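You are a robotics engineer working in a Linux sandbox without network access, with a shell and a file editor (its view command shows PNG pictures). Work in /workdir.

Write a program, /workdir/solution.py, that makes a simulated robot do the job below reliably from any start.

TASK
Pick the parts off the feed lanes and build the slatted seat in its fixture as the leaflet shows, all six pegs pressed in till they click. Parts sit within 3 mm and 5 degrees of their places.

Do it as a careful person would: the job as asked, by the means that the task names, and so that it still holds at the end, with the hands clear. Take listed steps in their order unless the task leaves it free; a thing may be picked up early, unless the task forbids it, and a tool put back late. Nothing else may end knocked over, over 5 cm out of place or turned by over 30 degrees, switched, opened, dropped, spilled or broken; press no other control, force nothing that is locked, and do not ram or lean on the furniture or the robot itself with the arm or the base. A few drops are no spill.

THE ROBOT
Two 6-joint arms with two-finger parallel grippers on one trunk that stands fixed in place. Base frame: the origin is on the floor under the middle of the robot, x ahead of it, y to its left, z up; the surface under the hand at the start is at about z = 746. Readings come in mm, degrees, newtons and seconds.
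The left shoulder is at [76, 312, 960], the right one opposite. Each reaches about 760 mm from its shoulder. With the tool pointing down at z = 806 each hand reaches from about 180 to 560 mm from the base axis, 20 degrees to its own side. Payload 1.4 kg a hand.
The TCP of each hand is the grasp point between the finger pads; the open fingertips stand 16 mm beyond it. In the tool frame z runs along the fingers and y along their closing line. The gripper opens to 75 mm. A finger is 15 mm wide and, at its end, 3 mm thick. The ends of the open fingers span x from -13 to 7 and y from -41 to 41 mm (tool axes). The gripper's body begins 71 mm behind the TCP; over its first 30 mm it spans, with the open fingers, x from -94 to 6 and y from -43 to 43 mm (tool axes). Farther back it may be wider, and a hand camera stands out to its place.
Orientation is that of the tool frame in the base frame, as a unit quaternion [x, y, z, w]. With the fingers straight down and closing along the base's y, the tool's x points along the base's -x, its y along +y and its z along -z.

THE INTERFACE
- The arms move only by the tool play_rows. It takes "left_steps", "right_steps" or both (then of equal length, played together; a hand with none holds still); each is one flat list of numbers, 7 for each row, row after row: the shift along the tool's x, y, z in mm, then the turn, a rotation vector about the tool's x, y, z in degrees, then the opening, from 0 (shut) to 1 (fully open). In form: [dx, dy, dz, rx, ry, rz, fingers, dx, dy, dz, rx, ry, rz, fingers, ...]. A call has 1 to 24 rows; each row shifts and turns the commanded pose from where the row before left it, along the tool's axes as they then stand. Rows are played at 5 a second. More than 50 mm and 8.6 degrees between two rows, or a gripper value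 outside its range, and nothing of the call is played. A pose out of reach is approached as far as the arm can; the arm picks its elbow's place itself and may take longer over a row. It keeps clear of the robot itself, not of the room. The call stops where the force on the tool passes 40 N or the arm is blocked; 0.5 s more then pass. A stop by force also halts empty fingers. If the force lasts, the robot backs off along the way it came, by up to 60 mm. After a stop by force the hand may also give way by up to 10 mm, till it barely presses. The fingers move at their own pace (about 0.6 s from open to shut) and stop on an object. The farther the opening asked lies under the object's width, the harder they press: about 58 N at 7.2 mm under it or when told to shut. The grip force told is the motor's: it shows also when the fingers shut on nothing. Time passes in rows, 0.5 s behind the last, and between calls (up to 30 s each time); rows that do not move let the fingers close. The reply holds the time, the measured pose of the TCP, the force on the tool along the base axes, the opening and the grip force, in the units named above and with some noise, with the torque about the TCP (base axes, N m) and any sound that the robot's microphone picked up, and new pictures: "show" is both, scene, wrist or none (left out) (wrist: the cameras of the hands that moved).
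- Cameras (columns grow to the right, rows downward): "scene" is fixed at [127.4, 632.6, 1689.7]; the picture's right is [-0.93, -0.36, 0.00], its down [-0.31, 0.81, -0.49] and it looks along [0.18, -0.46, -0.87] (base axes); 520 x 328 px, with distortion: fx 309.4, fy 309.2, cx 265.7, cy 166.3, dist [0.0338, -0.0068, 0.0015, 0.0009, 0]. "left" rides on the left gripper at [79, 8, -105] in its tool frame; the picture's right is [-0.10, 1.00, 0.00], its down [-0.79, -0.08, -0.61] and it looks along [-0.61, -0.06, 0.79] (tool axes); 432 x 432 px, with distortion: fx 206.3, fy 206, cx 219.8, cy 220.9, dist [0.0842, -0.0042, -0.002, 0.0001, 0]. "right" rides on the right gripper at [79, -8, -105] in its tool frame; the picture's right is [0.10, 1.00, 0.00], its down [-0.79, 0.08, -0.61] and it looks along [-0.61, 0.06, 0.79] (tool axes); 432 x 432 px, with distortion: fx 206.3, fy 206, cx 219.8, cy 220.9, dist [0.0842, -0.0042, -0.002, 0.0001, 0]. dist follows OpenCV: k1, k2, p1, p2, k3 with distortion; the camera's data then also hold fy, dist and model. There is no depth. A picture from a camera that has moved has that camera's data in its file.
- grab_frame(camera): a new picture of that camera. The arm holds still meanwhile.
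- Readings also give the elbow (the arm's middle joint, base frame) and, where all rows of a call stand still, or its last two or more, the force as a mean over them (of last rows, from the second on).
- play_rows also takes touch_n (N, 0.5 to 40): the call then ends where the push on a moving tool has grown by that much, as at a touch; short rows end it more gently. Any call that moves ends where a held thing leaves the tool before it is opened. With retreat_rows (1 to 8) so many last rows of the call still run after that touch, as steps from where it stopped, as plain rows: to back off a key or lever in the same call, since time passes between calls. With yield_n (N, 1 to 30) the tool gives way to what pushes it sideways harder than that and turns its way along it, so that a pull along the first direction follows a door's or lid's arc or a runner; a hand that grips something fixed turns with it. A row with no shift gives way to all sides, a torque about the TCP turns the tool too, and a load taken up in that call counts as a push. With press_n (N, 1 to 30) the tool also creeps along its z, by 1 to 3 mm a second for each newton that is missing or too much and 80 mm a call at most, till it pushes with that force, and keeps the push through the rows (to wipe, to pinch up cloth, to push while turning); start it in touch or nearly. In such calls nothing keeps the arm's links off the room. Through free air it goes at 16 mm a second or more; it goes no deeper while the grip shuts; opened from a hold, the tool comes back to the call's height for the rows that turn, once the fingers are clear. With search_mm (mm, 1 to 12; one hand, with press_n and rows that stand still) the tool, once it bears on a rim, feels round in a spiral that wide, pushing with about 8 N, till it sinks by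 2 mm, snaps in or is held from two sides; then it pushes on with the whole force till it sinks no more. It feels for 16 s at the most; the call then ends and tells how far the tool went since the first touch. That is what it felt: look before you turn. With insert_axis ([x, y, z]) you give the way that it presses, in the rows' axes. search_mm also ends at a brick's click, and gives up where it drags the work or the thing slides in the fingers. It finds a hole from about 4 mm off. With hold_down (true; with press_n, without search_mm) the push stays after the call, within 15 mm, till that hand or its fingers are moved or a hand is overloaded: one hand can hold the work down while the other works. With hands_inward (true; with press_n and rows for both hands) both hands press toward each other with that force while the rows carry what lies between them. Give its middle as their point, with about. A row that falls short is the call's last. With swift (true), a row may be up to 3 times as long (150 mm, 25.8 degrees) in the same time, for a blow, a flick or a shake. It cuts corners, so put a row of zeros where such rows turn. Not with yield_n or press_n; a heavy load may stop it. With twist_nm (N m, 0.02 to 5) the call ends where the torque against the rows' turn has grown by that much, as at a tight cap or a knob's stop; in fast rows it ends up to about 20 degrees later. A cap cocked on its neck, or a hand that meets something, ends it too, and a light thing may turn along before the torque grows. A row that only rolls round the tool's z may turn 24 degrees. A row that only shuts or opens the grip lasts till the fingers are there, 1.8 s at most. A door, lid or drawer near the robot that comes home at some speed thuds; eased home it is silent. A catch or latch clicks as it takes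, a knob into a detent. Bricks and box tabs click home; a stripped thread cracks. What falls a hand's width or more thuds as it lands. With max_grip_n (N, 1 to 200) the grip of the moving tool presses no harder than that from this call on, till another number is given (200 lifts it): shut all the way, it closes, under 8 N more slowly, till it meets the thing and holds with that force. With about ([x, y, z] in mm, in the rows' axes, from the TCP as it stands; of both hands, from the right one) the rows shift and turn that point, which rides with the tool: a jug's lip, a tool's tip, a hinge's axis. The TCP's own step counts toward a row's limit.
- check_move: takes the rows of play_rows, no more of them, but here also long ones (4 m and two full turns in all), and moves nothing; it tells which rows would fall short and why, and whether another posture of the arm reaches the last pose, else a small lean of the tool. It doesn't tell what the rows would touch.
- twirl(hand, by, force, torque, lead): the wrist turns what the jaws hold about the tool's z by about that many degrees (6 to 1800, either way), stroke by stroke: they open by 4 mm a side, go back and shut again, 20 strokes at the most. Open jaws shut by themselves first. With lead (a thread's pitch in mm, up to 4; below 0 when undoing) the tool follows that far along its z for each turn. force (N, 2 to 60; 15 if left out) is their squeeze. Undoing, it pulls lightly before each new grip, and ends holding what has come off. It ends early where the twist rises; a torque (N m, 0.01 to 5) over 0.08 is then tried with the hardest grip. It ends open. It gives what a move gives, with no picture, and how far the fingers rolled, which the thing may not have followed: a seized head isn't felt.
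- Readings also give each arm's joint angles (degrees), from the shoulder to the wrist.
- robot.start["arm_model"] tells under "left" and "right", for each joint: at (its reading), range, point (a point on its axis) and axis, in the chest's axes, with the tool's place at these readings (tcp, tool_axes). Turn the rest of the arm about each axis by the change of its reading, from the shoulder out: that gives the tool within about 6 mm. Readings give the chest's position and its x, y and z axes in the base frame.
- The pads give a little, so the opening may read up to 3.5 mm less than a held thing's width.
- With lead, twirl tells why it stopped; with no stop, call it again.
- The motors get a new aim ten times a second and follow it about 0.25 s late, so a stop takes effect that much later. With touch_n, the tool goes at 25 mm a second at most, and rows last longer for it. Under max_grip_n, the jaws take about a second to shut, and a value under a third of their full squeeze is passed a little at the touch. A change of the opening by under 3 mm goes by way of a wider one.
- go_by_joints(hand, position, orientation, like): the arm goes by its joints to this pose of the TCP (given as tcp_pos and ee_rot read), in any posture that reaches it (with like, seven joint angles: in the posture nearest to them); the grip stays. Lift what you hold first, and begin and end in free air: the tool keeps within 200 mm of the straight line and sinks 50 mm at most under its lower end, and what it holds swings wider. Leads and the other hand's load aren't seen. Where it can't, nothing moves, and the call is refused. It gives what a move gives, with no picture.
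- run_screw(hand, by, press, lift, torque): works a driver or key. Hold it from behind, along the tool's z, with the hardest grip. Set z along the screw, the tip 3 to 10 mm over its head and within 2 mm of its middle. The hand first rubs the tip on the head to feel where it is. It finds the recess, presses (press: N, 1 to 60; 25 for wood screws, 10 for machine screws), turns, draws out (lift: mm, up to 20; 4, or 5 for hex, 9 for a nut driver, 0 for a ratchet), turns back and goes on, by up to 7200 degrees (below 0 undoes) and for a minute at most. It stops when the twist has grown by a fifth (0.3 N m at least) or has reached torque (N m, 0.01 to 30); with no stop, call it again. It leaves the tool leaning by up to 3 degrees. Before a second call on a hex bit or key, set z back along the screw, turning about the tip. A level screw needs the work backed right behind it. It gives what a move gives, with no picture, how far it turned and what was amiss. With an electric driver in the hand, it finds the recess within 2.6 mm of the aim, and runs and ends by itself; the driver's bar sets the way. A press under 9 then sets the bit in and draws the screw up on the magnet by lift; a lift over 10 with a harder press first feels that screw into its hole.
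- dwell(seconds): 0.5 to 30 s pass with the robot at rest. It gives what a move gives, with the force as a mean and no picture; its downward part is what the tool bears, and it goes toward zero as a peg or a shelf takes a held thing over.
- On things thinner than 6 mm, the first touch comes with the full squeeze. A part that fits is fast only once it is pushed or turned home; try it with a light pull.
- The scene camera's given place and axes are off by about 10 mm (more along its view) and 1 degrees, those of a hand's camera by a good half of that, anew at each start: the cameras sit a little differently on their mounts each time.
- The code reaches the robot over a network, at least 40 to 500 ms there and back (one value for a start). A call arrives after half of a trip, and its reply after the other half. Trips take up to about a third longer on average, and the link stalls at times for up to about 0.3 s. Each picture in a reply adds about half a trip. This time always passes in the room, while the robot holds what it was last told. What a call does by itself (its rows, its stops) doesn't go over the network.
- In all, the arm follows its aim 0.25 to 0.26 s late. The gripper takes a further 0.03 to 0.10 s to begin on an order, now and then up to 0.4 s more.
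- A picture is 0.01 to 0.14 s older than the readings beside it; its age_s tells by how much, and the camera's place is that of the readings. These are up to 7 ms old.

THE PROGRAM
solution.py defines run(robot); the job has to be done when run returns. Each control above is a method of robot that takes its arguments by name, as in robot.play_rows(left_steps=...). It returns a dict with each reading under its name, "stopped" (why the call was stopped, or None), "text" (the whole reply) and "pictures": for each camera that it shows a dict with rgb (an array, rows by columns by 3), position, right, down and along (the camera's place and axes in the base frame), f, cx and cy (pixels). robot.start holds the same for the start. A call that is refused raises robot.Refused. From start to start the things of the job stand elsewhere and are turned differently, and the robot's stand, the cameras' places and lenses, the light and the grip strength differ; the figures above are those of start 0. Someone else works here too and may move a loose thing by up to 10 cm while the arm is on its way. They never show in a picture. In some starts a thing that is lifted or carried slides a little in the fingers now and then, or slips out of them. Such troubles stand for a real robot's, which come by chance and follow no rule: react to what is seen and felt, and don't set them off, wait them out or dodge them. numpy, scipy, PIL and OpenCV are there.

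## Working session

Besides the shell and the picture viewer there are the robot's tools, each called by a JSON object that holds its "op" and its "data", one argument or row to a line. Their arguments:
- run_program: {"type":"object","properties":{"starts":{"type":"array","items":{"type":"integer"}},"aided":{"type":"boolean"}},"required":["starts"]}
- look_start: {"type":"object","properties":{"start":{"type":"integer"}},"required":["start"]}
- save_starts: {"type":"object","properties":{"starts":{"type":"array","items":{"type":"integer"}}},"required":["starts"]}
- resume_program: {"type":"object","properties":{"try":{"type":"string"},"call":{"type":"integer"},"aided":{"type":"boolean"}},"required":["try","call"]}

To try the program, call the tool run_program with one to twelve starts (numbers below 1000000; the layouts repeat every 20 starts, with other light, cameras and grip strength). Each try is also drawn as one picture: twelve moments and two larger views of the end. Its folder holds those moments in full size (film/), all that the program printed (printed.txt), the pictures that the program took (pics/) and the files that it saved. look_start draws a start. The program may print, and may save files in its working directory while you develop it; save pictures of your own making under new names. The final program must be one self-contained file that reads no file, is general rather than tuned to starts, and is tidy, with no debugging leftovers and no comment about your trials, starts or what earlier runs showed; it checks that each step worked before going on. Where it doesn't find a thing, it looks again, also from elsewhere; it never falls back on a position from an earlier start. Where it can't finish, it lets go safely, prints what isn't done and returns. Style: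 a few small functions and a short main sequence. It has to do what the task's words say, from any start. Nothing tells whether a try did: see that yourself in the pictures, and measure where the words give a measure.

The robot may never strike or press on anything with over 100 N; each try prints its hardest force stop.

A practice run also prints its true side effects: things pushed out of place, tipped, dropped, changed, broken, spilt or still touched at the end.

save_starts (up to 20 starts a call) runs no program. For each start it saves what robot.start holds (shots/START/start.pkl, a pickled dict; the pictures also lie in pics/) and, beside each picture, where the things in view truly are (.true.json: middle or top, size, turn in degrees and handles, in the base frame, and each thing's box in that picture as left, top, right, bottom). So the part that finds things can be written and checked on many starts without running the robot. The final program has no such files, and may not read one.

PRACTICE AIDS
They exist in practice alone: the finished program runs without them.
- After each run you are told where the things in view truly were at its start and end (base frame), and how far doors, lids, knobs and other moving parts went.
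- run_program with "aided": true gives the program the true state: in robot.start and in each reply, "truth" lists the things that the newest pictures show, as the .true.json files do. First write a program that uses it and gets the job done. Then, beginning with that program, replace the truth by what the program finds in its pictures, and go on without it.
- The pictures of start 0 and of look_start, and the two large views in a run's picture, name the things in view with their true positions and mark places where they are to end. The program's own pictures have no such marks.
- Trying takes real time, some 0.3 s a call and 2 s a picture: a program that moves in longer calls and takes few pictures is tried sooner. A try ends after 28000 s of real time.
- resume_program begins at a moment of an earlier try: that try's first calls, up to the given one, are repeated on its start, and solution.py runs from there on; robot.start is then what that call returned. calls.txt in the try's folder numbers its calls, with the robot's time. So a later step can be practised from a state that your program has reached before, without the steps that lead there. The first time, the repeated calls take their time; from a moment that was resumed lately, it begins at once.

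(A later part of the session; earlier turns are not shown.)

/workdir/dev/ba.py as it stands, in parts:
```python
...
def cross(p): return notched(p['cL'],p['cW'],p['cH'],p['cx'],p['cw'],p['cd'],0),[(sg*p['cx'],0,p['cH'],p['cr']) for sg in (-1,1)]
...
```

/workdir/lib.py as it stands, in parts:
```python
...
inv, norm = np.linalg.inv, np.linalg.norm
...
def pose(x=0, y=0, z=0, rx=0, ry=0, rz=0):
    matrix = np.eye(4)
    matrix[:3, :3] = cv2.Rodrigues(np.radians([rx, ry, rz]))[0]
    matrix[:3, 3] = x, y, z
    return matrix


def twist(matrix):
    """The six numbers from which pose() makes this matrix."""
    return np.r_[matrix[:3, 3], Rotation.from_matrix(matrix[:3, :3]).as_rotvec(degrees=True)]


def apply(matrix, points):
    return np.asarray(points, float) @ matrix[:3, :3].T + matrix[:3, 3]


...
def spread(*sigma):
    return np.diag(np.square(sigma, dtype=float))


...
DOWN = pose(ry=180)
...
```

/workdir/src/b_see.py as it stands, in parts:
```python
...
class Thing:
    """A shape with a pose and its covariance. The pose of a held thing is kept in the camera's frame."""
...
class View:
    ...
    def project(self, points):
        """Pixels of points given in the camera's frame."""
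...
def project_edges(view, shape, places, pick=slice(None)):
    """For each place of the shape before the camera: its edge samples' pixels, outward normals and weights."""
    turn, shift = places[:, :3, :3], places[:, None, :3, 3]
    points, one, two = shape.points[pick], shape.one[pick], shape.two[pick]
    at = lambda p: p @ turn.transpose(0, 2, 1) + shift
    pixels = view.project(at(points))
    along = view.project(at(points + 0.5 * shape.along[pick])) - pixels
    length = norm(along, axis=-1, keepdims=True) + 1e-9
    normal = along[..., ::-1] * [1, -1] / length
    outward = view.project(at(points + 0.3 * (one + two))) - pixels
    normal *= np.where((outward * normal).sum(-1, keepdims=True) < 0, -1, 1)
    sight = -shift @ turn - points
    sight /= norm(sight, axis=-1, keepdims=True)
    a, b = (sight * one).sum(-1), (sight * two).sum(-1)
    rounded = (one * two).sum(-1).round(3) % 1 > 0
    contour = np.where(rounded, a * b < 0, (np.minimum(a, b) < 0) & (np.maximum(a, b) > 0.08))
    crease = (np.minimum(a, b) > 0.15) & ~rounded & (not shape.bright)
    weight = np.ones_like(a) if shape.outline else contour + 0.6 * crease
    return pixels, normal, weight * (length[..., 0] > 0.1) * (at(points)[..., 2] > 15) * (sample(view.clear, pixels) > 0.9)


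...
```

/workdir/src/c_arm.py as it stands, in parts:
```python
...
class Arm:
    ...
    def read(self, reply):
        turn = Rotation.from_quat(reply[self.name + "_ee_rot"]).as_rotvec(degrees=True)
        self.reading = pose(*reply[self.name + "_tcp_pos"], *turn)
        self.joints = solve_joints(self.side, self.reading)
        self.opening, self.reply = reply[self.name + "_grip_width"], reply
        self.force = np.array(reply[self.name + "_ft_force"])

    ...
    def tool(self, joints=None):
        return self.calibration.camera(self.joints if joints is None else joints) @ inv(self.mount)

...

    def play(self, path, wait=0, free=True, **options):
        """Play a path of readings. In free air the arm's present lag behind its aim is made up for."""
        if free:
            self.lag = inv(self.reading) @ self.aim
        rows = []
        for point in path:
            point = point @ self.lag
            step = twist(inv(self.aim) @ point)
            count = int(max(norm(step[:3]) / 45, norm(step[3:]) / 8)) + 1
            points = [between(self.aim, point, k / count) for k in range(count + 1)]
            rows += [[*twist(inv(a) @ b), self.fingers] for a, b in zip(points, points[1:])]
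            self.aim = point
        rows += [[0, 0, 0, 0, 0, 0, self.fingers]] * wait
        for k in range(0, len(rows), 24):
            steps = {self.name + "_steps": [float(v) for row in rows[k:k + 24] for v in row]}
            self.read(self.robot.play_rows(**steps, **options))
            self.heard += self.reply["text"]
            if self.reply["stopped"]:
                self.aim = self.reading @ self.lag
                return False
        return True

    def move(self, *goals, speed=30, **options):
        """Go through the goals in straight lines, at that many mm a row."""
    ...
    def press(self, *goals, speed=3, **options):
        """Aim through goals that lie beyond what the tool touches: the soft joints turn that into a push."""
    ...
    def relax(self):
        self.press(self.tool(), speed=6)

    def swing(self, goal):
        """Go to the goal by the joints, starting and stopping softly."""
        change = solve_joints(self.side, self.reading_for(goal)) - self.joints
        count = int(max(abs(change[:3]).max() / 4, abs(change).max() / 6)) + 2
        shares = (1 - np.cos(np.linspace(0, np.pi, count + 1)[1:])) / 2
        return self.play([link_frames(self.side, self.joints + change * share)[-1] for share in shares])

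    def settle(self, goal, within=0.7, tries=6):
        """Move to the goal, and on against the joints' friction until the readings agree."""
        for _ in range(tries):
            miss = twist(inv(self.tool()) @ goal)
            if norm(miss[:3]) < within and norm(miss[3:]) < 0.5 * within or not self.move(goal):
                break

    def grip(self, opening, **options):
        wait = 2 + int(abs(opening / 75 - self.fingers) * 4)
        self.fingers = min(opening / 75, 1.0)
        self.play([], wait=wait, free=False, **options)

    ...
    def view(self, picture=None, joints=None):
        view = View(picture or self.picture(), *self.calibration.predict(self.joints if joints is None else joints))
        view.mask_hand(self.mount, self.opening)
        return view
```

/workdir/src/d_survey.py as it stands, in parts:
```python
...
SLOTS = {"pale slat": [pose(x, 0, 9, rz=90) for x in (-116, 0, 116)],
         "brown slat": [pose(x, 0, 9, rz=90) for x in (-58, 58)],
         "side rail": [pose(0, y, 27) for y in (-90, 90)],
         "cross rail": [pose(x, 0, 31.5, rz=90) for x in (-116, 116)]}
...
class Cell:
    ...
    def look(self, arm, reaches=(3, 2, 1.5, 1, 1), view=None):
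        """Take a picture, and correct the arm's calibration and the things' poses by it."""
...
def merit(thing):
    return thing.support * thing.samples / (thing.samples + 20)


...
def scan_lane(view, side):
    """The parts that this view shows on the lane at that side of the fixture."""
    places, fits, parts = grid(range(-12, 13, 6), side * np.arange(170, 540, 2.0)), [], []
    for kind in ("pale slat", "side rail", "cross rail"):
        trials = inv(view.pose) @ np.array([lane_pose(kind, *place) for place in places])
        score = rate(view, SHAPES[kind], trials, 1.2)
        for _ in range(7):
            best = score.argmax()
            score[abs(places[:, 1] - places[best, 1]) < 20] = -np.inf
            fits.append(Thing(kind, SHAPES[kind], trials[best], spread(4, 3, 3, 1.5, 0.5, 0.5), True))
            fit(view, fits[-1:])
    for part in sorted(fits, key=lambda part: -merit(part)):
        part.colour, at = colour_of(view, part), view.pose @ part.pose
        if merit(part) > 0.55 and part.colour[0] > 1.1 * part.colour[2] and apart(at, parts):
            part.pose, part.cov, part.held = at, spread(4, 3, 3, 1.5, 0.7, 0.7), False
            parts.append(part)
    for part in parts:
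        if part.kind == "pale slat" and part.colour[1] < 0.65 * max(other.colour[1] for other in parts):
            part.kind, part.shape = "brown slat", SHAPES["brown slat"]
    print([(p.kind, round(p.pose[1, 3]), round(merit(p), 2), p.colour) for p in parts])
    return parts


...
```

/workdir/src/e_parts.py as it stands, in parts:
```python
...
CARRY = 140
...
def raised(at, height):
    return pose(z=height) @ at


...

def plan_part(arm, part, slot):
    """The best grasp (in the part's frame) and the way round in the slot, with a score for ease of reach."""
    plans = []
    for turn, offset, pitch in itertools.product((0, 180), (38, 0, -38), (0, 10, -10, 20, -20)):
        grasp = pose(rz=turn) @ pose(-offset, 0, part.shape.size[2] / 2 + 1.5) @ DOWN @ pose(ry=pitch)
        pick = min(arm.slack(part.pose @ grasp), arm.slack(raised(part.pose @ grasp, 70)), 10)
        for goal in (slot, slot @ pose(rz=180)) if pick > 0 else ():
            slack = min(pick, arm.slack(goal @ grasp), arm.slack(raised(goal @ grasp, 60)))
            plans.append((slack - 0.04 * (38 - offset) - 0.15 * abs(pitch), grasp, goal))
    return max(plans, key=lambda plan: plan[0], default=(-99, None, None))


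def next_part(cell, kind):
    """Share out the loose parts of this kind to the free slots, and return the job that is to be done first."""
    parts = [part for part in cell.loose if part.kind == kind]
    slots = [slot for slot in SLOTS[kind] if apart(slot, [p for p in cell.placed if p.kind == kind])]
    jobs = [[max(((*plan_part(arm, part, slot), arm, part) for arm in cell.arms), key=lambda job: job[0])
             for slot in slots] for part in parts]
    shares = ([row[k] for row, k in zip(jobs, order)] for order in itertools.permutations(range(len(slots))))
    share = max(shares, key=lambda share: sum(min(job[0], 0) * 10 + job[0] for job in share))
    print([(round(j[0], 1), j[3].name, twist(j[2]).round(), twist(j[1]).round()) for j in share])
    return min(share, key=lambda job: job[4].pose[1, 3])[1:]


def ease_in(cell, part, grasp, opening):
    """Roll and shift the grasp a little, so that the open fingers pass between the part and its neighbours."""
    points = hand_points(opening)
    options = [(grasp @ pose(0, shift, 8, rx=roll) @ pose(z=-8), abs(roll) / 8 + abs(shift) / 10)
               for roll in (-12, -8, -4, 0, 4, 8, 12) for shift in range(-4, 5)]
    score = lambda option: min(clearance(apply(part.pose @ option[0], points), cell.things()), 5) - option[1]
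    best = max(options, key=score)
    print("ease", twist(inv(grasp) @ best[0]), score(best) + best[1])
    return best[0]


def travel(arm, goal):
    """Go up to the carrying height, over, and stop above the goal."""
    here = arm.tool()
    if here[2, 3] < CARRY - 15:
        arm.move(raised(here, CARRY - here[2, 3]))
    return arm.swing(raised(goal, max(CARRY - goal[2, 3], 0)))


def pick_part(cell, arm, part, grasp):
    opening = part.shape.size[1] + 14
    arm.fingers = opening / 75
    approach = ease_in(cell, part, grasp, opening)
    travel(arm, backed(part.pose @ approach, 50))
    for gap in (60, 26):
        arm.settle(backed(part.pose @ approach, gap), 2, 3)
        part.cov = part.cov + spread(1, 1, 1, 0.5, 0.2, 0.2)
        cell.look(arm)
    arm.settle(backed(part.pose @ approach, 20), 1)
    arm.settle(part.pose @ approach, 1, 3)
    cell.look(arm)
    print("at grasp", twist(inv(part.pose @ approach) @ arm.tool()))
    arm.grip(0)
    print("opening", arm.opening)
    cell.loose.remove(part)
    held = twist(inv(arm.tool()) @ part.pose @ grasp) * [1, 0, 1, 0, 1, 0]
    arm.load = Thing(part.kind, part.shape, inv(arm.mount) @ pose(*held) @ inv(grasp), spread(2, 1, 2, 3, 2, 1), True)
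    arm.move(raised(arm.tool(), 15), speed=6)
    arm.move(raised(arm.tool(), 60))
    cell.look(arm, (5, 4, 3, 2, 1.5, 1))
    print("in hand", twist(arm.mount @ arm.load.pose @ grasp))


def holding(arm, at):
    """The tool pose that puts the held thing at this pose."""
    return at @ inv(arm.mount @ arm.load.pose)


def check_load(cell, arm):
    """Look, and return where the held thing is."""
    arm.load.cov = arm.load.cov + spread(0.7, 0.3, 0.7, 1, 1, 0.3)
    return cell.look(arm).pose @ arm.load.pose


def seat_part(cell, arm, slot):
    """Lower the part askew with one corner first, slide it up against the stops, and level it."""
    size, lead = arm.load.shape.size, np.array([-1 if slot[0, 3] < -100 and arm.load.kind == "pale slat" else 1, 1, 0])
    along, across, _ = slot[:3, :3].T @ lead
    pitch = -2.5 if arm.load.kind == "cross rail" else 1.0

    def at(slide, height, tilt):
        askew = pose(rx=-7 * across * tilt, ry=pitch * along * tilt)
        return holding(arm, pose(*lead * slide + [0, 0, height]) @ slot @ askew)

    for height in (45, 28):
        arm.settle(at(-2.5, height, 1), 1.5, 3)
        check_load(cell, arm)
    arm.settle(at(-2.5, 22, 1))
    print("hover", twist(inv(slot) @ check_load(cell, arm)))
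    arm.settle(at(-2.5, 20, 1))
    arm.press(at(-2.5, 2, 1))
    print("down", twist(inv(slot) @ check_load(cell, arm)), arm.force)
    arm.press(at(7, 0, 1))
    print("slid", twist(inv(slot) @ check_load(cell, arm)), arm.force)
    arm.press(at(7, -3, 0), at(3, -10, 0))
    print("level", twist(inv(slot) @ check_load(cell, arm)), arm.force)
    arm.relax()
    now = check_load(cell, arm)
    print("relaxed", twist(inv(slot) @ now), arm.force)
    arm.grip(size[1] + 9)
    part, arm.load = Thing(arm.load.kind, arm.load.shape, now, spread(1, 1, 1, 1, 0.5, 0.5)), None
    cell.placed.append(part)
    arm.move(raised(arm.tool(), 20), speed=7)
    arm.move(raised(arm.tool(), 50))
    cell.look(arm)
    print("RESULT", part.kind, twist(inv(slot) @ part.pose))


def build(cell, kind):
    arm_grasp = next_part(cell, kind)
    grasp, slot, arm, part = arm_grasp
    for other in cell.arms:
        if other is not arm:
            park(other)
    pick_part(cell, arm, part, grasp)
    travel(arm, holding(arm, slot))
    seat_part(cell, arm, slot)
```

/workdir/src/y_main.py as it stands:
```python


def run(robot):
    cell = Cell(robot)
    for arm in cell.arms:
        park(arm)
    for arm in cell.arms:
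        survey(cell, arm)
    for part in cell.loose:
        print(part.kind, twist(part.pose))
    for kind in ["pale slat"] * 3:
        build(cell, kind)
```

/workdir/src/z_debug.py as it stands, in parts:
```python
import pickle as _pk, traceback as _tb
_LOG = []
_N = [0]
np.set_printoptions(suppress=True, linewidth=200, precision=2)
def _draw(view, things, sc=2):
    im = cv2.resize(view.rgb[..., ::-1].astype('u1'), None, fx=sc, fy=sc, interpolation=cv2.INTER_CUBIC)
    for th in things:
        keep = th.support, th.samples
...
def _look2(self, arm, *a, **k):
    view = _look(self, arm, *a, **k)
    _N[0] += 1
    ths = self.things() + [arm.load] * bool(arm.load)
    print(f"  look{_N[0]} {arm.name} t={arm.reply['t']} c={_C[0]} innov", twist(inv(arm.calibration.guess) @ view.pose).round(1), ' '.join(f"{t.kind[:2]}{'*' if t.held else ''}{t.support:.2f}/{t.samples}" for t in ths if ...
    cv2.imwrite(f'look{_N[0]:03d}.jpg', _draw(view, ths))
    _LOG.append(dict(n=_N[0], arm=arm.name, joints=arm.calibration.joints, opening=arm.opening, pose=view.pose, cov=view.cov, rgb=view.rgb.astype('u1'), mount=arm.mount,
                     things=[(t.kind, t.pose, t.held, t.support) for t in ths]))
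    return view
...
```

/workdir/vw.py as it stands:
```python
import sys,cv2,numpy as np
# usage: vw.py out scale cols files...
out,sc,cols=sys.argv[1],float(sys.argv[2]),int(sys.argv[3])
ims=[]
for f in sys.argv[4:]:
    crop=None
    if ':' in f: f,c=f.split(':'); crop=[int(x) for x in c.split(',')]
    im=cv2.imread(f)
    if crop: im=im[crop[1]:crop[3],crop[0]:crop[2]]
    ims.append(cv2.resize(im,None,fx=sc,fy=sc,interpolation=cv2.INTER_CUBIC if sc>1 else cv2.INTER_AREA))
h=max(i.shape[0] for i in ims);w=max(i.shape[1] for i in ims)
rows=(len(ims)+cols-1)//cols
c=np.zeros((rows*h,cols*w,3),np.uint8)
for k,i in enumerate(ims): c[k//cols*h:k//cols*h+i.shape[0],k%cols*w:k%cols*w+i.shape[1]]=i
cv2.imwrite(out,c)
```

View /workdir/runs/007_start1/film.png

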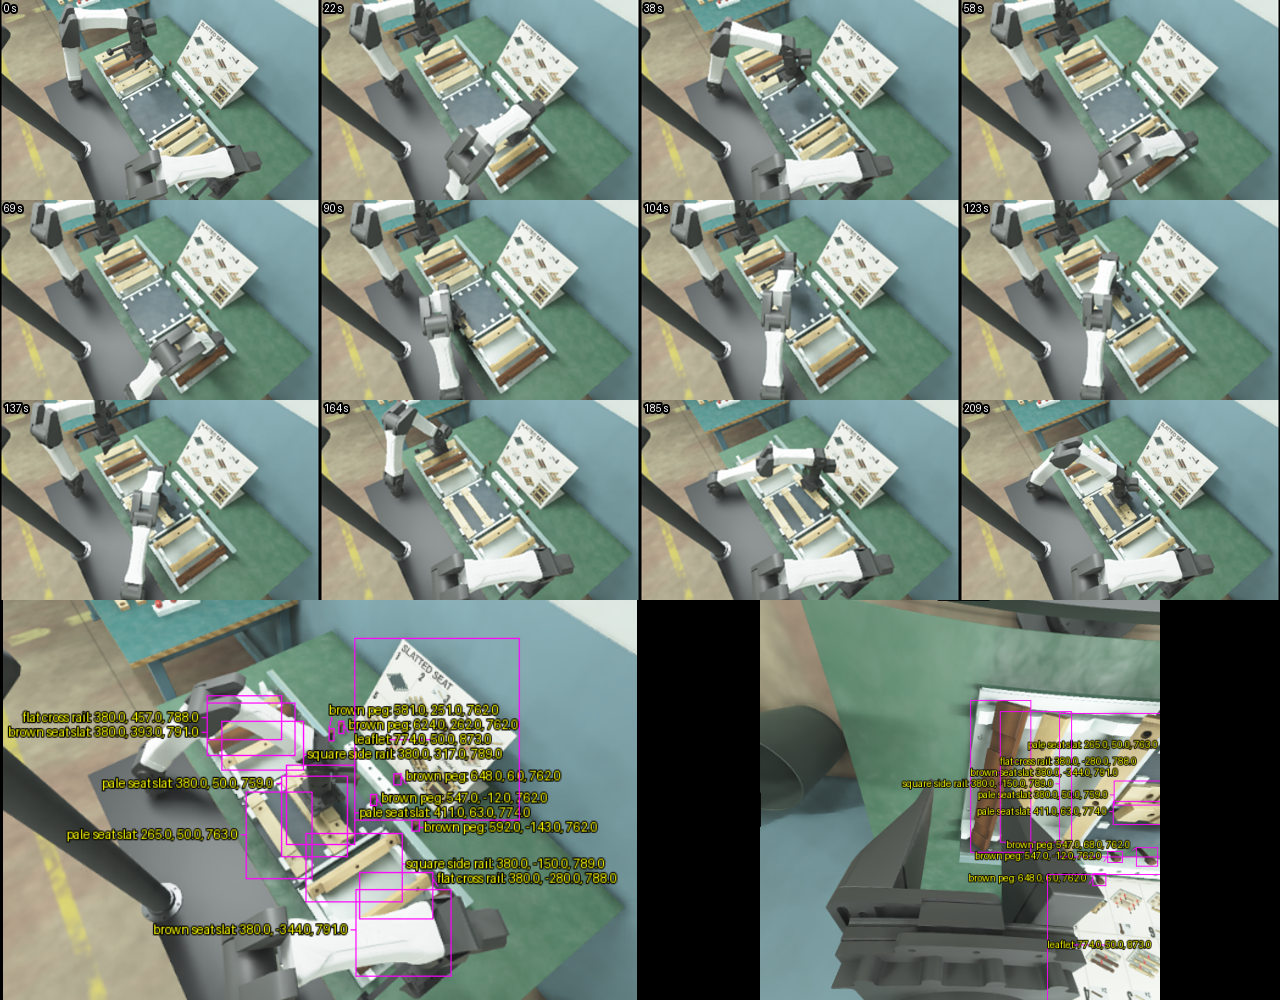

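```bash
cd /workdir && grep "out of reach" runs/007_start1/printed.txt | cut -c1-250 | head -8; sed -n 130,142p runs/007_start1/calls.txt | cut -c1-400; python3 - <<'EOF'
import pickle,numpy as np
np.set_printoptions(suppress=True,precision=1,linewidth=200)
from lib import *
L=pickle.load(open('runs/007_start1/log.pkl','rb'))
for l in L[33:]: print(l['n'],l['arm'],l['joints'])
s=pickle.load(open('shots/1/start.pkl','rb'))
print(s['arm_model']['left'])
EOF
```

```text
  [call 133 t=175.4] left hand out of reach, approached as far as the arm can: row 20 (row 20: joint 4 at its end (1 is at the shoulder); short by 22.0 mm and 4.0 degrees)
  [call 135 t=177.2] left hand out of reach, approached as far as the arm can: row 2 (row 2: joint 4 at its end (1 is at the shoulder); short by 25.0 mm and 4.0 degrees)
  [call 136 t=178.1] left hand out of reach, approached as far as the arm can: row 1 (row 1: joint 4 at its end (1 is at the shoulder); short by 9.0 mm and 2.0 degrees)
  [call 137 t=178.9] left hand out of reach, approached as far as the arm can: row 1 (row 1: joint 4 at its end (1 is at the shoulder); short by 11.0 mm and 2.0 degrees)
  [call 139 t=180.1] left hand out of reach, approached as far as the arm can: row 1 (row 1: joint 4 at its end (1 is at the shoulder); short by 10.0 mm and 2.0 degrees)
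  [call 140 t=180.9] left hand out of reach, approached as far as the arm can: row 1 (row 1: joint 4 at its end (1 is at the shoulder); short by 19.0 mm and 4.0 degrees)
  [call 141 t=181.7] left hand out of reach, approached as far as the arm can: row 1 (row 1: joint 4 at its end (1 is at the shoulder); short by 18.0 mm and 4.0 degrees)
  [call 143 t=182.9] left hand out of reach, approached as far as the arm can: row 1 (row 1: joint 4 at its end (1 is at the shoulder); short by 20.0 mm and 5.0 degrees)
130 169.6 s play_rows
131 169.8 s grab_frame
132 170.7 s play_rows
133 175.4 s play_rows
134 176.2 s play_rows
135 177.2 s play_rows
136 178.1 s play_rows
137 178.9 s play_rows
138 179.0 s grab_frame
139 180.1 s play_rows
140 180.9 s play_rows
141 181.7 s play_rows
142 181.8 s grab_frame
34 left [-20.6  26.5 118.2  21.6 120.6 -26.3]
35 left [-22.9  30.2 118.4  16.3 120.4 -28.8]
36 left [-23.   21.3 112.4  32.9 120.1 -28.7]
37 left [ 25.2  67.9  28.5  87.   86.5 -60.7]
38 left [ 25.9  70.2  27.7  86.2  84.2 -62.5]
39 left [ 26.2  72.   29.   86.8  80.1 -63.6]
40 left [ 24.   70.8  31.7  87.3  76.4 -65.1]
41 left [ 22.8  65.2  43.8  82.5  75.8 -66. ]
42 left [ 18.6  62.9  36.3  86.9  77.3 -66.1]
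43 left [ 31.9  43.7  86.5  49.7  83.  -61.7]
44 left [ 37.2  43.6  90.   43.5  89.1 -56.1]
{'at': [11.54, 16.22, 0.0, 88.92, 74.72, 89.63, 11.49], 'range': [[-148.0, 173.0], [-88.0, 118.0], [0.0, 0.0], [2.0, 175.0], [-88.0, 88.0], [2.0, 178.0], [-118.0, 118.0]], 'point': [[60.0, 300.0, -40.9], [79.6, 296.0, 0.0], [79.6, 296.0, 0.0], [151.8, 281.2, 253.5], [398.9, 230.8, 247.5], [437.8, 222.9, 173.6], [399.1, 230.5, 138.2]], 'axis': [[0.0, 0.0, -1.0], [0.2001, 0.9798, 0.0], [0.0, 0.0, 0.0], [0.2001, 0.9798, 0.0], [0.2001, 0.9798, 0.0], [0.9798, -0.2001, 0.0026], [-0.0012, 0.0069, 1.0]], 'slides': [False, False, False, False, False, False, False], 'tcp': [355.3, 229.7, 7.1], 'tool_axes': [[-1.0, 0.0009, -0.0012], [0.0009, 1.0, -0.0069], [0.0012, -0.0069, -1.0]]}
```

```bash
cd /workdir && python3 vw.py v/a.png 0.75 2 runs/007_start1/look0{15,17,19,20}.jpg
```

```text
(no output)
```

View /workdir/v/a.png

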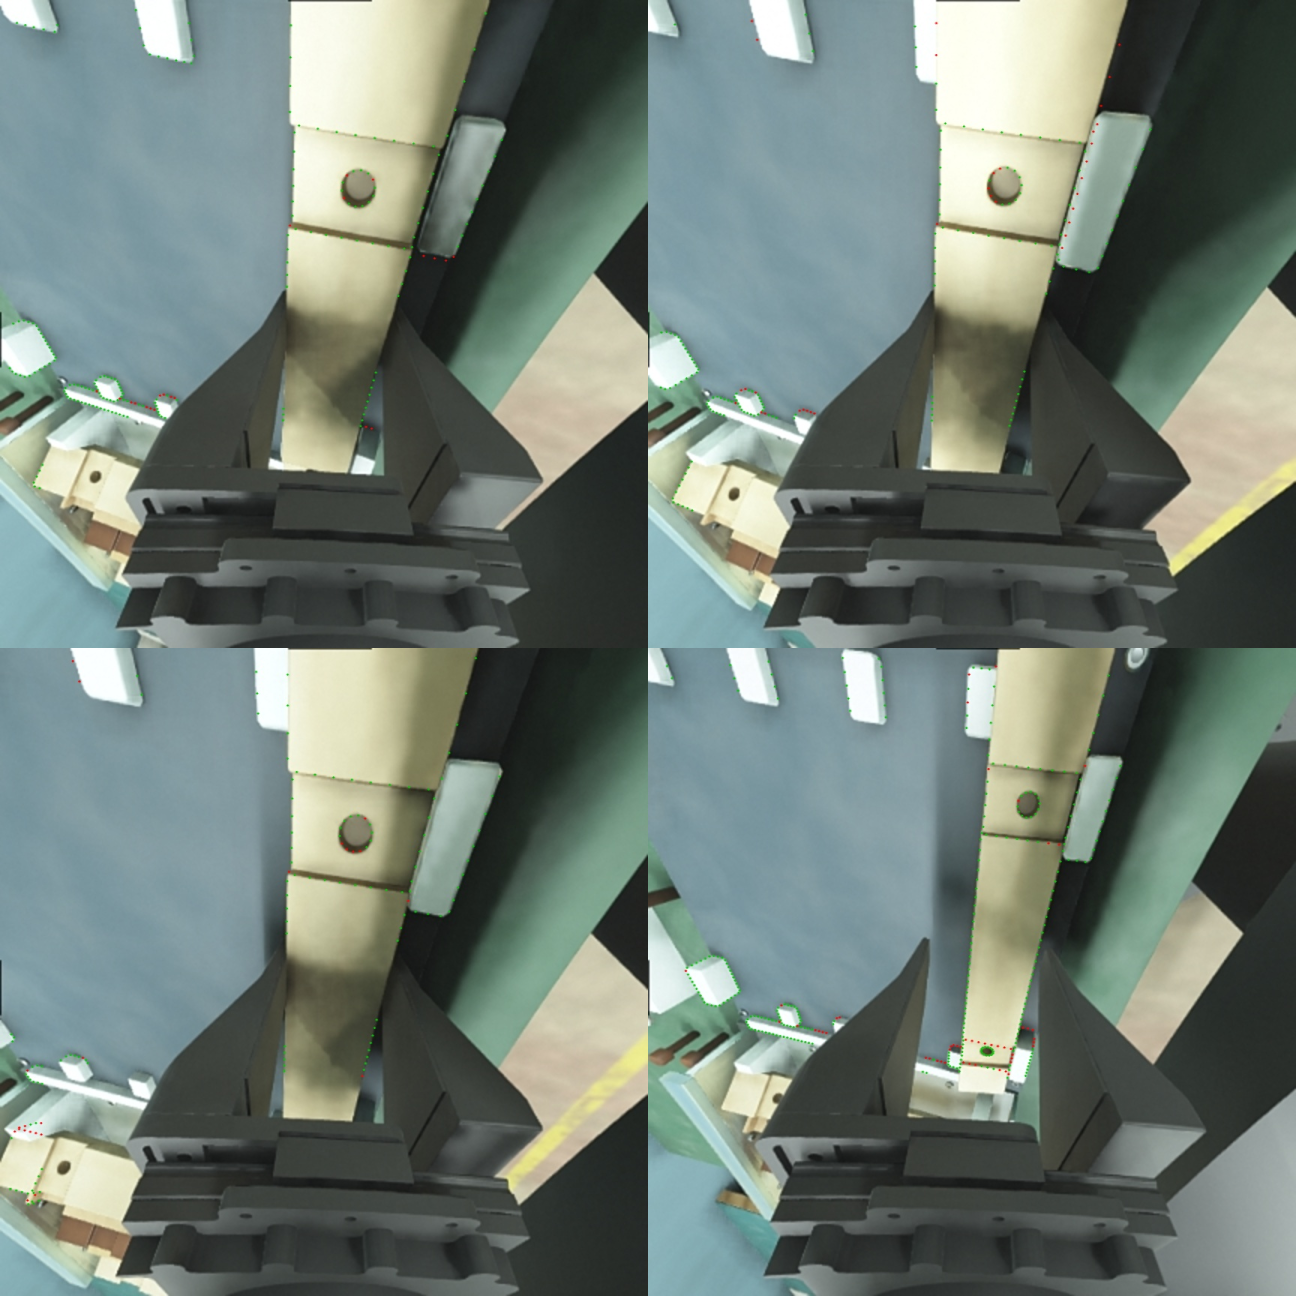

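```bash
cd /workdir && python3 - <<'EOF'
s=open('src/b_see.py').read()
s=s.replace("outward = view.project(at(points + 0.3 * (one + two))) - pixels","outward = view.project(at(points + (one + two) * [0.3, 0.3, 0])) - pixels")
s=s.replace("& ~rounded & (not shape.bright)","& ~rounded & ((one + two)[:, 2] > 0 if shape.bright else True)")
open('src/b_see.py','w').write(s)

s=open('src/c_arm.py').read()
s=s.replace('''            if self.reply["stopped"]:''','''            if self.reply["stopped"] or "out of reach" in self.reply["text"]:''')
s=s.replace('''    def play(self, path''','''    def within_reach(self, goal):
        """The goal, with the tool leaning outward as far as the arm needs it to."""
        out = goal[:3, 3] - apply(self.calibration.base, [60, 300 * self.side, 0])
        axis, leans = np.cross(out, [0, 0, 1]) / norm(out[:2]), []
        for angle in range(0, 46, 3):
            leans.append(pose(*goal[:3, 3], *axis * angle) @ pose(*-goal[:3, 3]) @ goal)
            if self.slack(leans[-1]) > 4:
                break
        return max(leans, key=self.slack)

    def play(self, path''')
open('src/c_arm.py','w').write(s)

s=open('src/e_parts.py').read()
a=s.index('def plan_part'); b=s.index('def next_part')
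s=s[:a]+'''def lead_in(arm, kind, slot):
    """The way in which a part is slid against its stops, and the tilt that puts its leading corner lowest."""
    walled = kind == "pale slat" and abs(slot[0, 3]) > 100
    lead = np.array([np.sign(slot[0, 3]) if walled else -1, arm.side, 0])
    along, across, _ = slot[:3, :3].T @ lead
    return lead, np.array([0 if walled else -7 * across, along * (-2.5 if kind == "cross rail" else 1.5)])


def place_slack(arm, kind, slot, grasp):
    askew = slot @ pose(0, 0, 0, *lead_in(arm, kind, slot)[1])
    return min(arm.slack(raised(at @ grasp, 25)) for at in (slot, askew))


def plan_part(arm, part, slot):
    """The best grasp (in the part's frame) and the way round in the slot, with a score for ease of reach."""
    plans = []
    for turn, offset, pitch in itertools.product((0, 180), (38, 0, -38), (0, 10, -10, 20, -20)):
        grasp = pose(rz=turn) @ pose(-offset, 0, part.shape.size[2] / 2 + 1.5) @ DOWN @ pose(ry=pitch)
        pick = min(arm.slack(part.pose @ grasp), arm.slack(raised(part.pose @ grasp, 40)), 18)
        for goal in (slot, slot @ pose(rz=180)) if pick > 0 else ():
            slack = min(pick, place_slack(arm, part.kind, goal, grasp))
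            plans.append((slack - 0.05 * (38 - offset) - 0.2 * abs(pitch), grasp, goal))
    return max(plans, key=lambda plan: plan[0], default=(-99, None, None))


'''+s[b:]
s=s.replace('''abs(roll) / 8 + abs(shift) / 10)
               for roll in (-12, -8, -4, 0, 4, 8, 12) for shift in range(-4, 5)]''','''abs(roll) / 10 + abs(shift) / 10)
               for roll in (-6, -3, 0, 3, 6) for shift in range(-5, 6)]''')
s=s.replace('''        arm.move(raised(here, CARRY - here[2, 3]))
    return arm.swing(raised(goal, max(CARRY - goal[2, 3], 0)))''','''        arm.move(arm.within_reach(raised(here, CARRY - here[2, 3])))
    return arm.swing(arm.within_reach(raised(goal, max(CARRY - goal[2, 3], 0))))''')
a=s.index('def seat_part'); b=s.index('def build')
s=s[:a]+'''def seat_part(cell, arm, slot):
    """Lower the part askew with one corner first, slide it up against the stops, and level it."""
    lead, askew = lead_in(arm, arm.load.kind, slot)

    def at(slide, height, tilt):
        return holding(arm, pose(*lead * slide + [0, 0, height]) @ slot @ pose(0, 0, 0, *askew * tilt))

    for height in (70, 35):
        arm.settle(arm.within_reach(at(-3, height, 1)), 2, 3)
        check_load(cell, arm)
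    arm.settle(at(-3, 20, 1), 1)
    print("hover", twist(inv(slot) @ check_load(cell, arm)))
    arm.settle(at(-3, 18, 1), 1)
    arm.press(at(-3, 1, 1))
    print("down", twist(inv(slot) @ check_load(cell, arm)), arm.force)
    arm.press(*(at(slide, 3 * (-1) ** k, 1) for k, slide in enumerate((3, 7, 11, 14, 14, 14, 14, 14))), speed=8)
    print("slid", twist(inv(slot) @ check_load(cell, arm)), arm.force)
    arm.press(*(at(13 - k / 2, -5 + 3 * (-1) ** k, 1 - k / 7) for k in range(10)), speed=8)
    print("level", twist(inv(slot) @ check_load(cell, arm)), arm.force)
    arm.press(*(at(5 * (-1) ** k, -14, 0) for k in range(4)), at(0, -14, 0), speed=6)
    print("wiggled", twist(inv(slot) @ check_load(cell, arm)), arm.force)
    arm.relax()
    now = check_load(cell, arm)
    print("relaxed", twist(inv(slot) @ now), arm.force)
    arm.grip(arm.load.shape.size[1] + 9)
    part, arm.load = Thing(arm.load.kind, arm.load.shape, now, spread(1, 1, 2, 2, 1.5, 0.5)), None
    cell.placed.append(part)
    arm.move(raised(arm.tool(), 20), speed=7)
    arm.move(arm.within_reach(raised(arm.tool(), 70)))
    cell.look(arm)
    print("RESULT", part.kind, twist(inv(slot) @ part.pose))


'''+s[b:]
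s=s.replace('''    arm.move(raised(arm.tool(), 60))
    cell.look''','''    arm.move(arm.within_reach(raised(arm.tool(), 60)))
    cell.look''')
s=s.replace("print([(round(j[0], 1), j[3].name, twist(j[2]).round(), twist(j[1]).round()) for j in share])","print('plan', *[f'{j[0]:.1f} {j[3].name} {twist(j[2]).round()[[0,1,5]]} {twist(j[1]).round()};' for j in share])")
open('src/e_parts.py','w').write(s)
s=open('src/d_survey.py').read()
s=s.replace("    print([(p.kind, round(p.pose[1, 3]), round(merit(p), 2), p.colour) for p in parts])\n","")
open('src/d_survey.py','w').write(s)
s=open('src/y_main.py').read()
s=s.replace('["pale slat"] * 3','[kind for kind, slots in SLOTS.items() for _ in slots]')
open('src/y_main.py','w').write(s)

# quieter debug: details go to a file, only key lines are printed
s=open('src/z_debug.py').read()
s=s.replace('''_LOG = []''','''_LOG = []
import builtins as _bi
_TXT = open('trace.txt', 'w')
def print(*a, **k):
    _bi.print(*a, file=_TXT, flush=True)
    if str(a[0]).startswith(('RESULT', 'Traceback', 'Not', 'Done', '!')): _bi.print(*a)''')
s=s.replace("mount=arm.mount,","mount=arm.mount, lens=view.lens, dist=view.dist, guess=arm.calibration.guess,")
open('src/z_debug.py','w').write(s)
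EOF
sh mk.sh
```

```text
(no output)
```

{"op": "run_program", "data": {
  "starts": [1],
  "aided": true
}}

```text
start 1: the program ran to its end; ended at 557 s after 462 calls; force stops 0; side effects: none; picture: runs/008_start1/film.png
truly, at the start (base frame, mm): pale seat slat middle [380.0, 528.0, 791.0], turned 0.0 degrees; brown seat slat middle [380.0, 393.0, 791.0], turned 0.0 degrees; pale seat slat middle [380.0, -209.0, 791.0], turned 0.0 degrees; brown seat slat middle [380.0, -344.0, 791.0], turned 0.0 degrees; pale seat slat middle [380.0, 258.0, 791.0], turned 0.0 degrees; square side rail middle [380.0, 317.0, 789.0], turned 0.0 degrees; square side rail middle [380.0, -150.0, 789.0], turned 0.0 degrees; flat cross rail middle [380.0, 457.0, 788.0], turned 0.0 degrees; flat cross rail middle [380.0, -280.0, 788.0], turned 0.0 degrees; brown peg middle [624.0, 262.0, 762.0], turned 38.0 degrees; brown peg middle [592.0, -143.0, 762.0], turned 34.0 degrees; brown peg middle [648.0, 6.0, 762.0], turned -39.0 degrees; brown peg middle [581.0, 251.0, 762.0], turned 68.0 degrees; brown peg middle [547.0, -12.0, 762.0], turned 31.0 degrees; brown peg middle [547.0, 68.0, 762.0], turned -145.0 degrees
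truly, at the end (base frame, mm): pale seat slat middle [496.0, 50.0, 759.0], turned -90.0 degrees; brown seat slat middle [439.0, 50.0, 764.0], turned -91.0 degrees; pale seat slat middle [264.0, 50.0, 759.0], turned 90.0 degrees; brown seat slat middle [322.0, 50.0, 759.0], turned 90.0 degrees; pale seat slat middle [380.0, 50.0, 759.0], turned 90.0 degrees; square side rail middle [380.0, 140.0, 782.0], turned 0.0 degrees; square side rail middle [380.0, -40.0, 779.0], turned 0.0 degrees; flat cross rail middle [495.0, 49.0, 788.0], turned -90.0 degrees; flat cross rail middle [264.0, 50.0, 783.0], turned 90.0 degrees; brown peg middle [592.0, -143.0, 762.0], turned 34.0 degrees; brown peg middle [648.0, 6.0, 762.0], turned -39.0 degrees; brown peg middle [581.0, 251.0, 762.0], turned 68.0 degrees; brown peg middle [547.0, -12.0, 762.0], turned 31.0 degrees; brown peg middle [547.0, 68.0, 762.0], turned -145.0 degrees; leaflet middle [774.0, 50.0, 873.0], turned -90.0 degrees
RESULT pale slat [-0.84 -0.32  0.34 -0.21 -0.15  0.07]
RESULT pale slat [-0.44 -0.1  -0.73 -0.2  -0.24  0.13]
RESULT pale slat [ 0.16  0.08 -1.73  0.38 -0.42  0.06]
RESULT brown slat [ 2.49  0.07  4.29 -0.05 -1.83  0.23]
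RESULT brown slat [-1.44  1.56  4.18  1.07  1.7  -0.59]
RESULT side rail [-0.26 -0.29  4.1   5.05  0.55 -0.34]
RESULT side rail [-0.6   0.11 11.59 -5.78  0.18  0.48]
RESULT cross rail [-7.06 -0.18 15.23 -2.13  2.77  0.05]
RESULT cross rail [-0.13 -0.57  7.1   1.53  2.01  0.04]
```

```bash
cd /workdir && grep -v "^  look" runs/008_start1/trace.txt | cut -c1-200 | sed -n 10,200p
```

```text
plan 18.0 right [-116.    0.   90.] [-38.   0.  10.   0. 180.   0.]; 18.0 right [ 0.  0. 90.] [-38.   0.  10.   0. 180.   0.]; 18.0 left [116.   0. -90.] [-38.   0.  10.   0. 180.   0.];
ease [ 0.    3.84  0.04  6.   -0.   -0.  ] -1.6171573788034266
at grasp [-1.85  2.95 -3.82 -0.22 -0.26 -0.2 ]
opening 41.9
in hand [ 1.08  0.16  1.84 -0.73  0.81  0.39]
hover [ 2.99 -3.5  20.07 -0.18 -1.32 -0.22]
down [ 3.2  -2.99  8.4  -0.25 -0.62 -0.42] [-0.5  1.5  3.9]
slid [ 1.79 -0.26  8.19 -2.44 -2.57 -0.42] [3.4 4.  3. ]
level [ 0.14  0.    4.11 -1.47 -1.98 -0.06] [ 2.2 -0.3  4.2]
wiggled [-0.28 -0.13  1.78 -0.03 -1.25  0.04] [0.3 1.1 8.2]
relaxed [-0.44 -0.21  2.52 -0.16 -1.45  0.05] [ 0.6  1.8 -0.1]
RESULT pale slat [-0.84 -0.32  0.34 -0.21 -0.15  0.07]
plan 18.0 right [ 0.  0. 90.] [-38.   0.  10.   0. 180.   0.]; 18.0 left [116.   0. -90.] [-38.   0.  10.   0. 180.   0.];
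ease [0. 0. 0. 0. 0. 0.] 5.0
at grasp [-0.53 -0.03 -0.32 -0.24 -0.01 -0.21]
opening 41.9
in hand [ 1.36  0.56 -0.89  0.64  0.31  0.25]
hover [ 1.57 -3.21 19.65 -6.97 -1.68 -0.27]
down [ 3.44 -3.51  9.2  -7.14 -1.62 -0.02] [-0.2  1.5  1.3]
slid [-1.15  2.52  8.55 -9.16 -2.86  0.5 ] [1.3 2.  2.6]
level [-0.79  2.33  4.05  0.24 -1.49  0.51] [-3.4 -4.2  2.2]
wiggled [-0.47 -0.1  -1.03 -0.1  -0.1   0.07] [0.7 3.5 4.5]
relaxed [-0.77 -0.09 -0.67 -0.02 -0.07  0.11] [ 2.8  3.  -1.6]
RESULT pale slat [-0.44 -0.1  -0.73 -0.2  -0.24  0.13]
plan 18.0 left [116.   0. -90.] [-38.   0.  10.   0. 180.   0.];
ease [ 0.    5.84  0.04  6.   -0.   -0.  ] -0.23434159560997614
at grasp [-0.79  1.07 -1.34  0.08 -0.2   0.01]
opening 42.1
in hand [-0.13 -0.22  0.99 -2.1  -0.11  0.36]
hover [ 2.51 -3.67 18.39 -0.22 -1.41  0.18]
down [ 4.13 -0.86  6.82  0.61 -1.78  0.02] [ 1.3  0.  -1.1]
slid [-0.92  0.25  4.86 -1.7  -2.36  0.12] [-3.8 -1.6  0.6]
level [ 0.06  0.01  0.36 -1.13 -0.69  0.15] [-6.2  1.   1.1]
wiggled [ 0.13  0.26 -1.18  0.42 -0.29  0.1 ] [-3.4  2.1  2.1]
relaxed [ 0.15  0.24 -0.79  0.6  -0.26  0.13] [-0.5 -0.7 -1.8]
RESULT pale slat [ 0.16  0.08 -1.73  0.38 -0.42  0.06]
plan 18.0 right [-58.   0.  90.] [-38.   0.  10.   0. 180.   0.]; 18.0 left [ 58.   0. -90.] [-38.   0.  10.   0. 180.   0.];
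ease [0. 0. 0. 0. 0. 0.] 5.0
at grasp [-0.57  1.08  2.57 -0.12  0.39  0.08]
opening 41.8
in hand [ 0.59  0.31 -2.74  0.66 -0.34  0.38]
hover [ 3.46 -2.2  20.31 -6.6  -1.44  0.04]
down [ 5.05 -5.1  10.5  -7.1  -2.22  0.15] [-1.   0.8  0.6]
slid [-1.15  0.99 11.65 -9.73 -3.68  0.73] [1.6 2.5 2. ]
level [ 0.76  1.07  4.57  0.74 -2.34  0.38] [-2.7 -4.5  3.6]
wiggled [ 2.25  0.01  3.23  0.12 -1.47  0.18] [1.5 2.7 6.4]
relaxed [ 2.27 -0.01  3.64  0.18 -1.59  0.17] [-2.7 -2.8 -1.5]
RESULT brown slat [ 2.49  0.07  4.29 -0.05 -1.83  0.23]
plan 18.0 left [ 58.   0. -90.] [-38.   0.  10.   0. 180.   0.];
ease [ 0.    5.84  0.04  6.   -0.   -0.  ] 1.6375561437763224
at grasp [-1.54  1.15 -0.04 -0.46 -0.27 -0.15]
opening 42.1
in hand [ 0.85 -0.11 -0.36 -1.52  0.12  0.24]
hover [ 1.28  2.7  19.77  6.82 -1.11  0.15]
down [ 3.79  4.46  9.69  7.2  -1.66 -0.21] [-1.   0.   1.4]
slid [ 0.22  1.22  9.56 10.27 -2.48 -0.91] [ 2.1 -2.4  1.5]
level [-1.79  2.03  7.58  1.44 -0.2  -0.23] [-1.1  0.6  1.8]
wiggled [-1.17  2.53  7.03 -0.2   0.61 -0.41] [ 0.2 -1.4  7.5]
relaxed [-1.14  2.68  7.52 -0.32  0.73 -0.54] [ 2.9 -0.6 -1.2]
RESULT brown slat [-1.44  1.56  4.18  1.07  1.7  -0.59]
plan 18.0 right [  0. -90.   0.] [-38.   0.  16.   0. 180.   0.]; 18.0 left [ 0. 90.  0.] [-38.   0.  16.   0. 180.   0.];
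ease [0. 0. 0. 0. 0. 0.] 5.0
at grasp [ 1.48 -1.85  0.9   0.26  0.44 -0.01]
opening 26.8
in hand [-1.29  0.28 -1.08  0.61 -0.34  0.12]
hover [ 3.27  2.1  20.43  6.97 -1.18 -0.19]
down [ 4.87  3.11  7.85  7.28 -1.76 -0.1 ] [1.4 0.5 0.2]
slid [-0.73 -1.35 10.15 10.33 -3.48 -0.24] [2.5 1.5 2.6]
level [-0.23  1.25  5.33  1.41 -0.37 -0.22] [-0.5 -2.2  3.1]
wiggled [-0.04  1.54  4.38  0.41  0.22 -0.04] [0.5 0.2 7.7]
relaxed [-0.19  1.89  4.99  0.35  0.36 -0.08] [ 0.5  0.3 -1.5]
RESULT side rail [-0.26 -0.29  4.1   5.05  0.55 -0.34]
plan 18.0 left [ 0. 90.  0.] [-38.   0.  16.   0. 180.   0.];
ease [0. 0. 0. 0. 0. 0.] 5.0
at grasp [-0.44 -0.42 -0.01 -0.15 -0.26 -0.25]
opening 26.8
in hand [ 0.22  0.12 -0.93  0.33  0.08  0.1 ]
hover [ 3.36 -1.8  19.59 -6.96 -1.37 -0.  ]
down [ 3.03 -3.21 12.96 -7.21 -1.17  0.06] [1.2 0.3 6.3]
slid [ -1.06   0.16  13.5  -10.53  -2.34   0.64] [ 3.  -0.2 10.2]
level [-0.63 -2.24 12.8  -0.98 -0.39  0.53] [-3.9  1.7 13. ]
wiggled [-0.57 -2.38 12.15 -0.89  0.11  0.48] [ 1.3  2.  16.8]
relaxed [-0.57 -2.41 12.55 -0.97  0.04  0.56] [-0.9 -0.4  0.4]
RESULT side rail [-0.6   0.11 11.59 -5.78  0.18  0.48]
plan 18.0 right [-116.    0.   90.] [-38.   0.  11.   0. 180.   0.]; 18.0 left [116.   0. -90.] [-38.   0.  11.   0. 180.   0.];
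ease [0. 0. 0. 0. 0. 0.] 5.0
at grasp [ 0.81  0.5   1.74 -0.11  0.25  0.33]
opening 31.9
in hand [-0.81  0.04 -2.37 -0.2   0.01  0.09]
hover [ 6.18 -4.24 21.33 -7.78 -0.73  0.03]
down [-0.78 -2.27 16.86 -7.39  1.53  0.38] [-2.8 -1.3 12.4]
slid [ -8.03  -1.6   14.83 -10.75   0.39   0.21] [ 0.8  3.7 13.4]
level [-7.68 -1.84 14.73 -1.64  0.71  0.65] [-0.7  0.9 15.8]
wiggled [-7.37 -1.78 13.13 -1.54  1.7   0.69] [-0.5  4.6 19.2]
relaxed [-7.66 -1.54 14.49 -1.48  1.5   0.83] [-0.8  0.5  6.6]
RESULT cross rail [-7.06 -0.18 15.23 -2.13  2.77  0.05]
plan 18.0 left [116.   0. -90.] [-38.   0.  11.   0. 180.   0.];
ease [0. 0. 0. 0. 0. 0.] 5.0
at grasp [ 0.   -0.56  1.11  0.15  0.07 -0.01]
opening 31.9
in hand [-0.28  0.18 -1.58  0.43  0.16 -0.04]
hover [ 4.73  4.93 22.23  7.39  2.24  0.03]
down [1.65 0.37 9.52 6.52 2.43 0.03] [0.  0.  2.2]
slid [-0.74  0.24 10.98 10.45  0.13  0.19] [ 5.6 -2.9  2.1]
level [-0.81  0.34  8.63  1.58 -0.83  0.09] [-3.9  0.5  3.6]
wiggled [1.03 0.7  5.16 1.09 0.75 0.11] [ 2.2 -2.1  6.9]
relaxed [0.93 0.06 7.46 1.49 1.   0.2 ] [ 3.5 -2.3 -1. ]
RESULT cross rail [-0.13 -0.57  7.1   1.53  2.01  0.04]
```

```bash
cd /workdir && ls runs/008_start1/pics | wc -l; grep -n "look\|RESULT\|relaxed" runs/008_start1/trace.txt | cut -c1-150 | sed -n 19,26p; python3 - <<'EOF'
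import pickle,cv2,numpy as np
L=pickle.load(open('runs/008_start1/log.pkl','rb'))
for n in (20,21,47,48): cv2.imwrite(f'v/r{n}.png',L[n-1]['rgb'][...,::-1])
print(len(L))
EOF
python3 vw.py v/a.png 3 2 v/r20.png:150,0,360,210 v/r21.png:150,0,360,210 v/r47.png:100,0,310,210 v/r48.png:100,0,310,210
```

```text
260
37:  look19 right t=95.8 c=60 innov [0.6 0.  0.1 0.1 0.1 0. ] fi0.67/81 pa0.73/33 br0.67/6 pa*0.96/71
39:  look20 right t=97.3 c=62 innov [ 0.1  0.1  0.7  0.1  0.1 -0.1] fi0.71/83 pa0.67/33 si1.00/6 br0.50/6 pa*0.96/72
40:relaxed [-0.44 -0.21  2.52 -0.16 -1.45  0.05] [ 0.6  1.8 -0.1]
41:  look21 right t=101.7 c=66 innov [-0.2  0.1  0.5  0.1  0.1 -0. ] fi0.81/257 pa0.89/177 pa1.00/10
42:RESULT pale slat [-0.84 -0.32  0.34 -0.21 -0.15  0.07]
45:  look22 right t=111.9 c=71 innov [-0.5  0.1  1.6 -0.5  0.7 -0.5] fi0.91/166 pa0.76/16 pa0.95/163 si0.99/115 pa1.00/120 br0.90/76 cr0.93/65
46:  look23 right t=113.4 c=73 innov [-0.8  1.8  0.6 -0.3 -0.1 -0.1] fi0.84/116 pa0.67/9 pa0.96/111 si0.98/75 pa0.98/104 br0.98/64 cr0.98/55
47:  look24 right t=116.3 c=77 innov [-0.7  0.4  0.2  0.   0.2 -0.2] fi0.83/89 pa0.90/95 si0.97/44 pa1.00/90 br0.98/61 cr0.98/47
125
```

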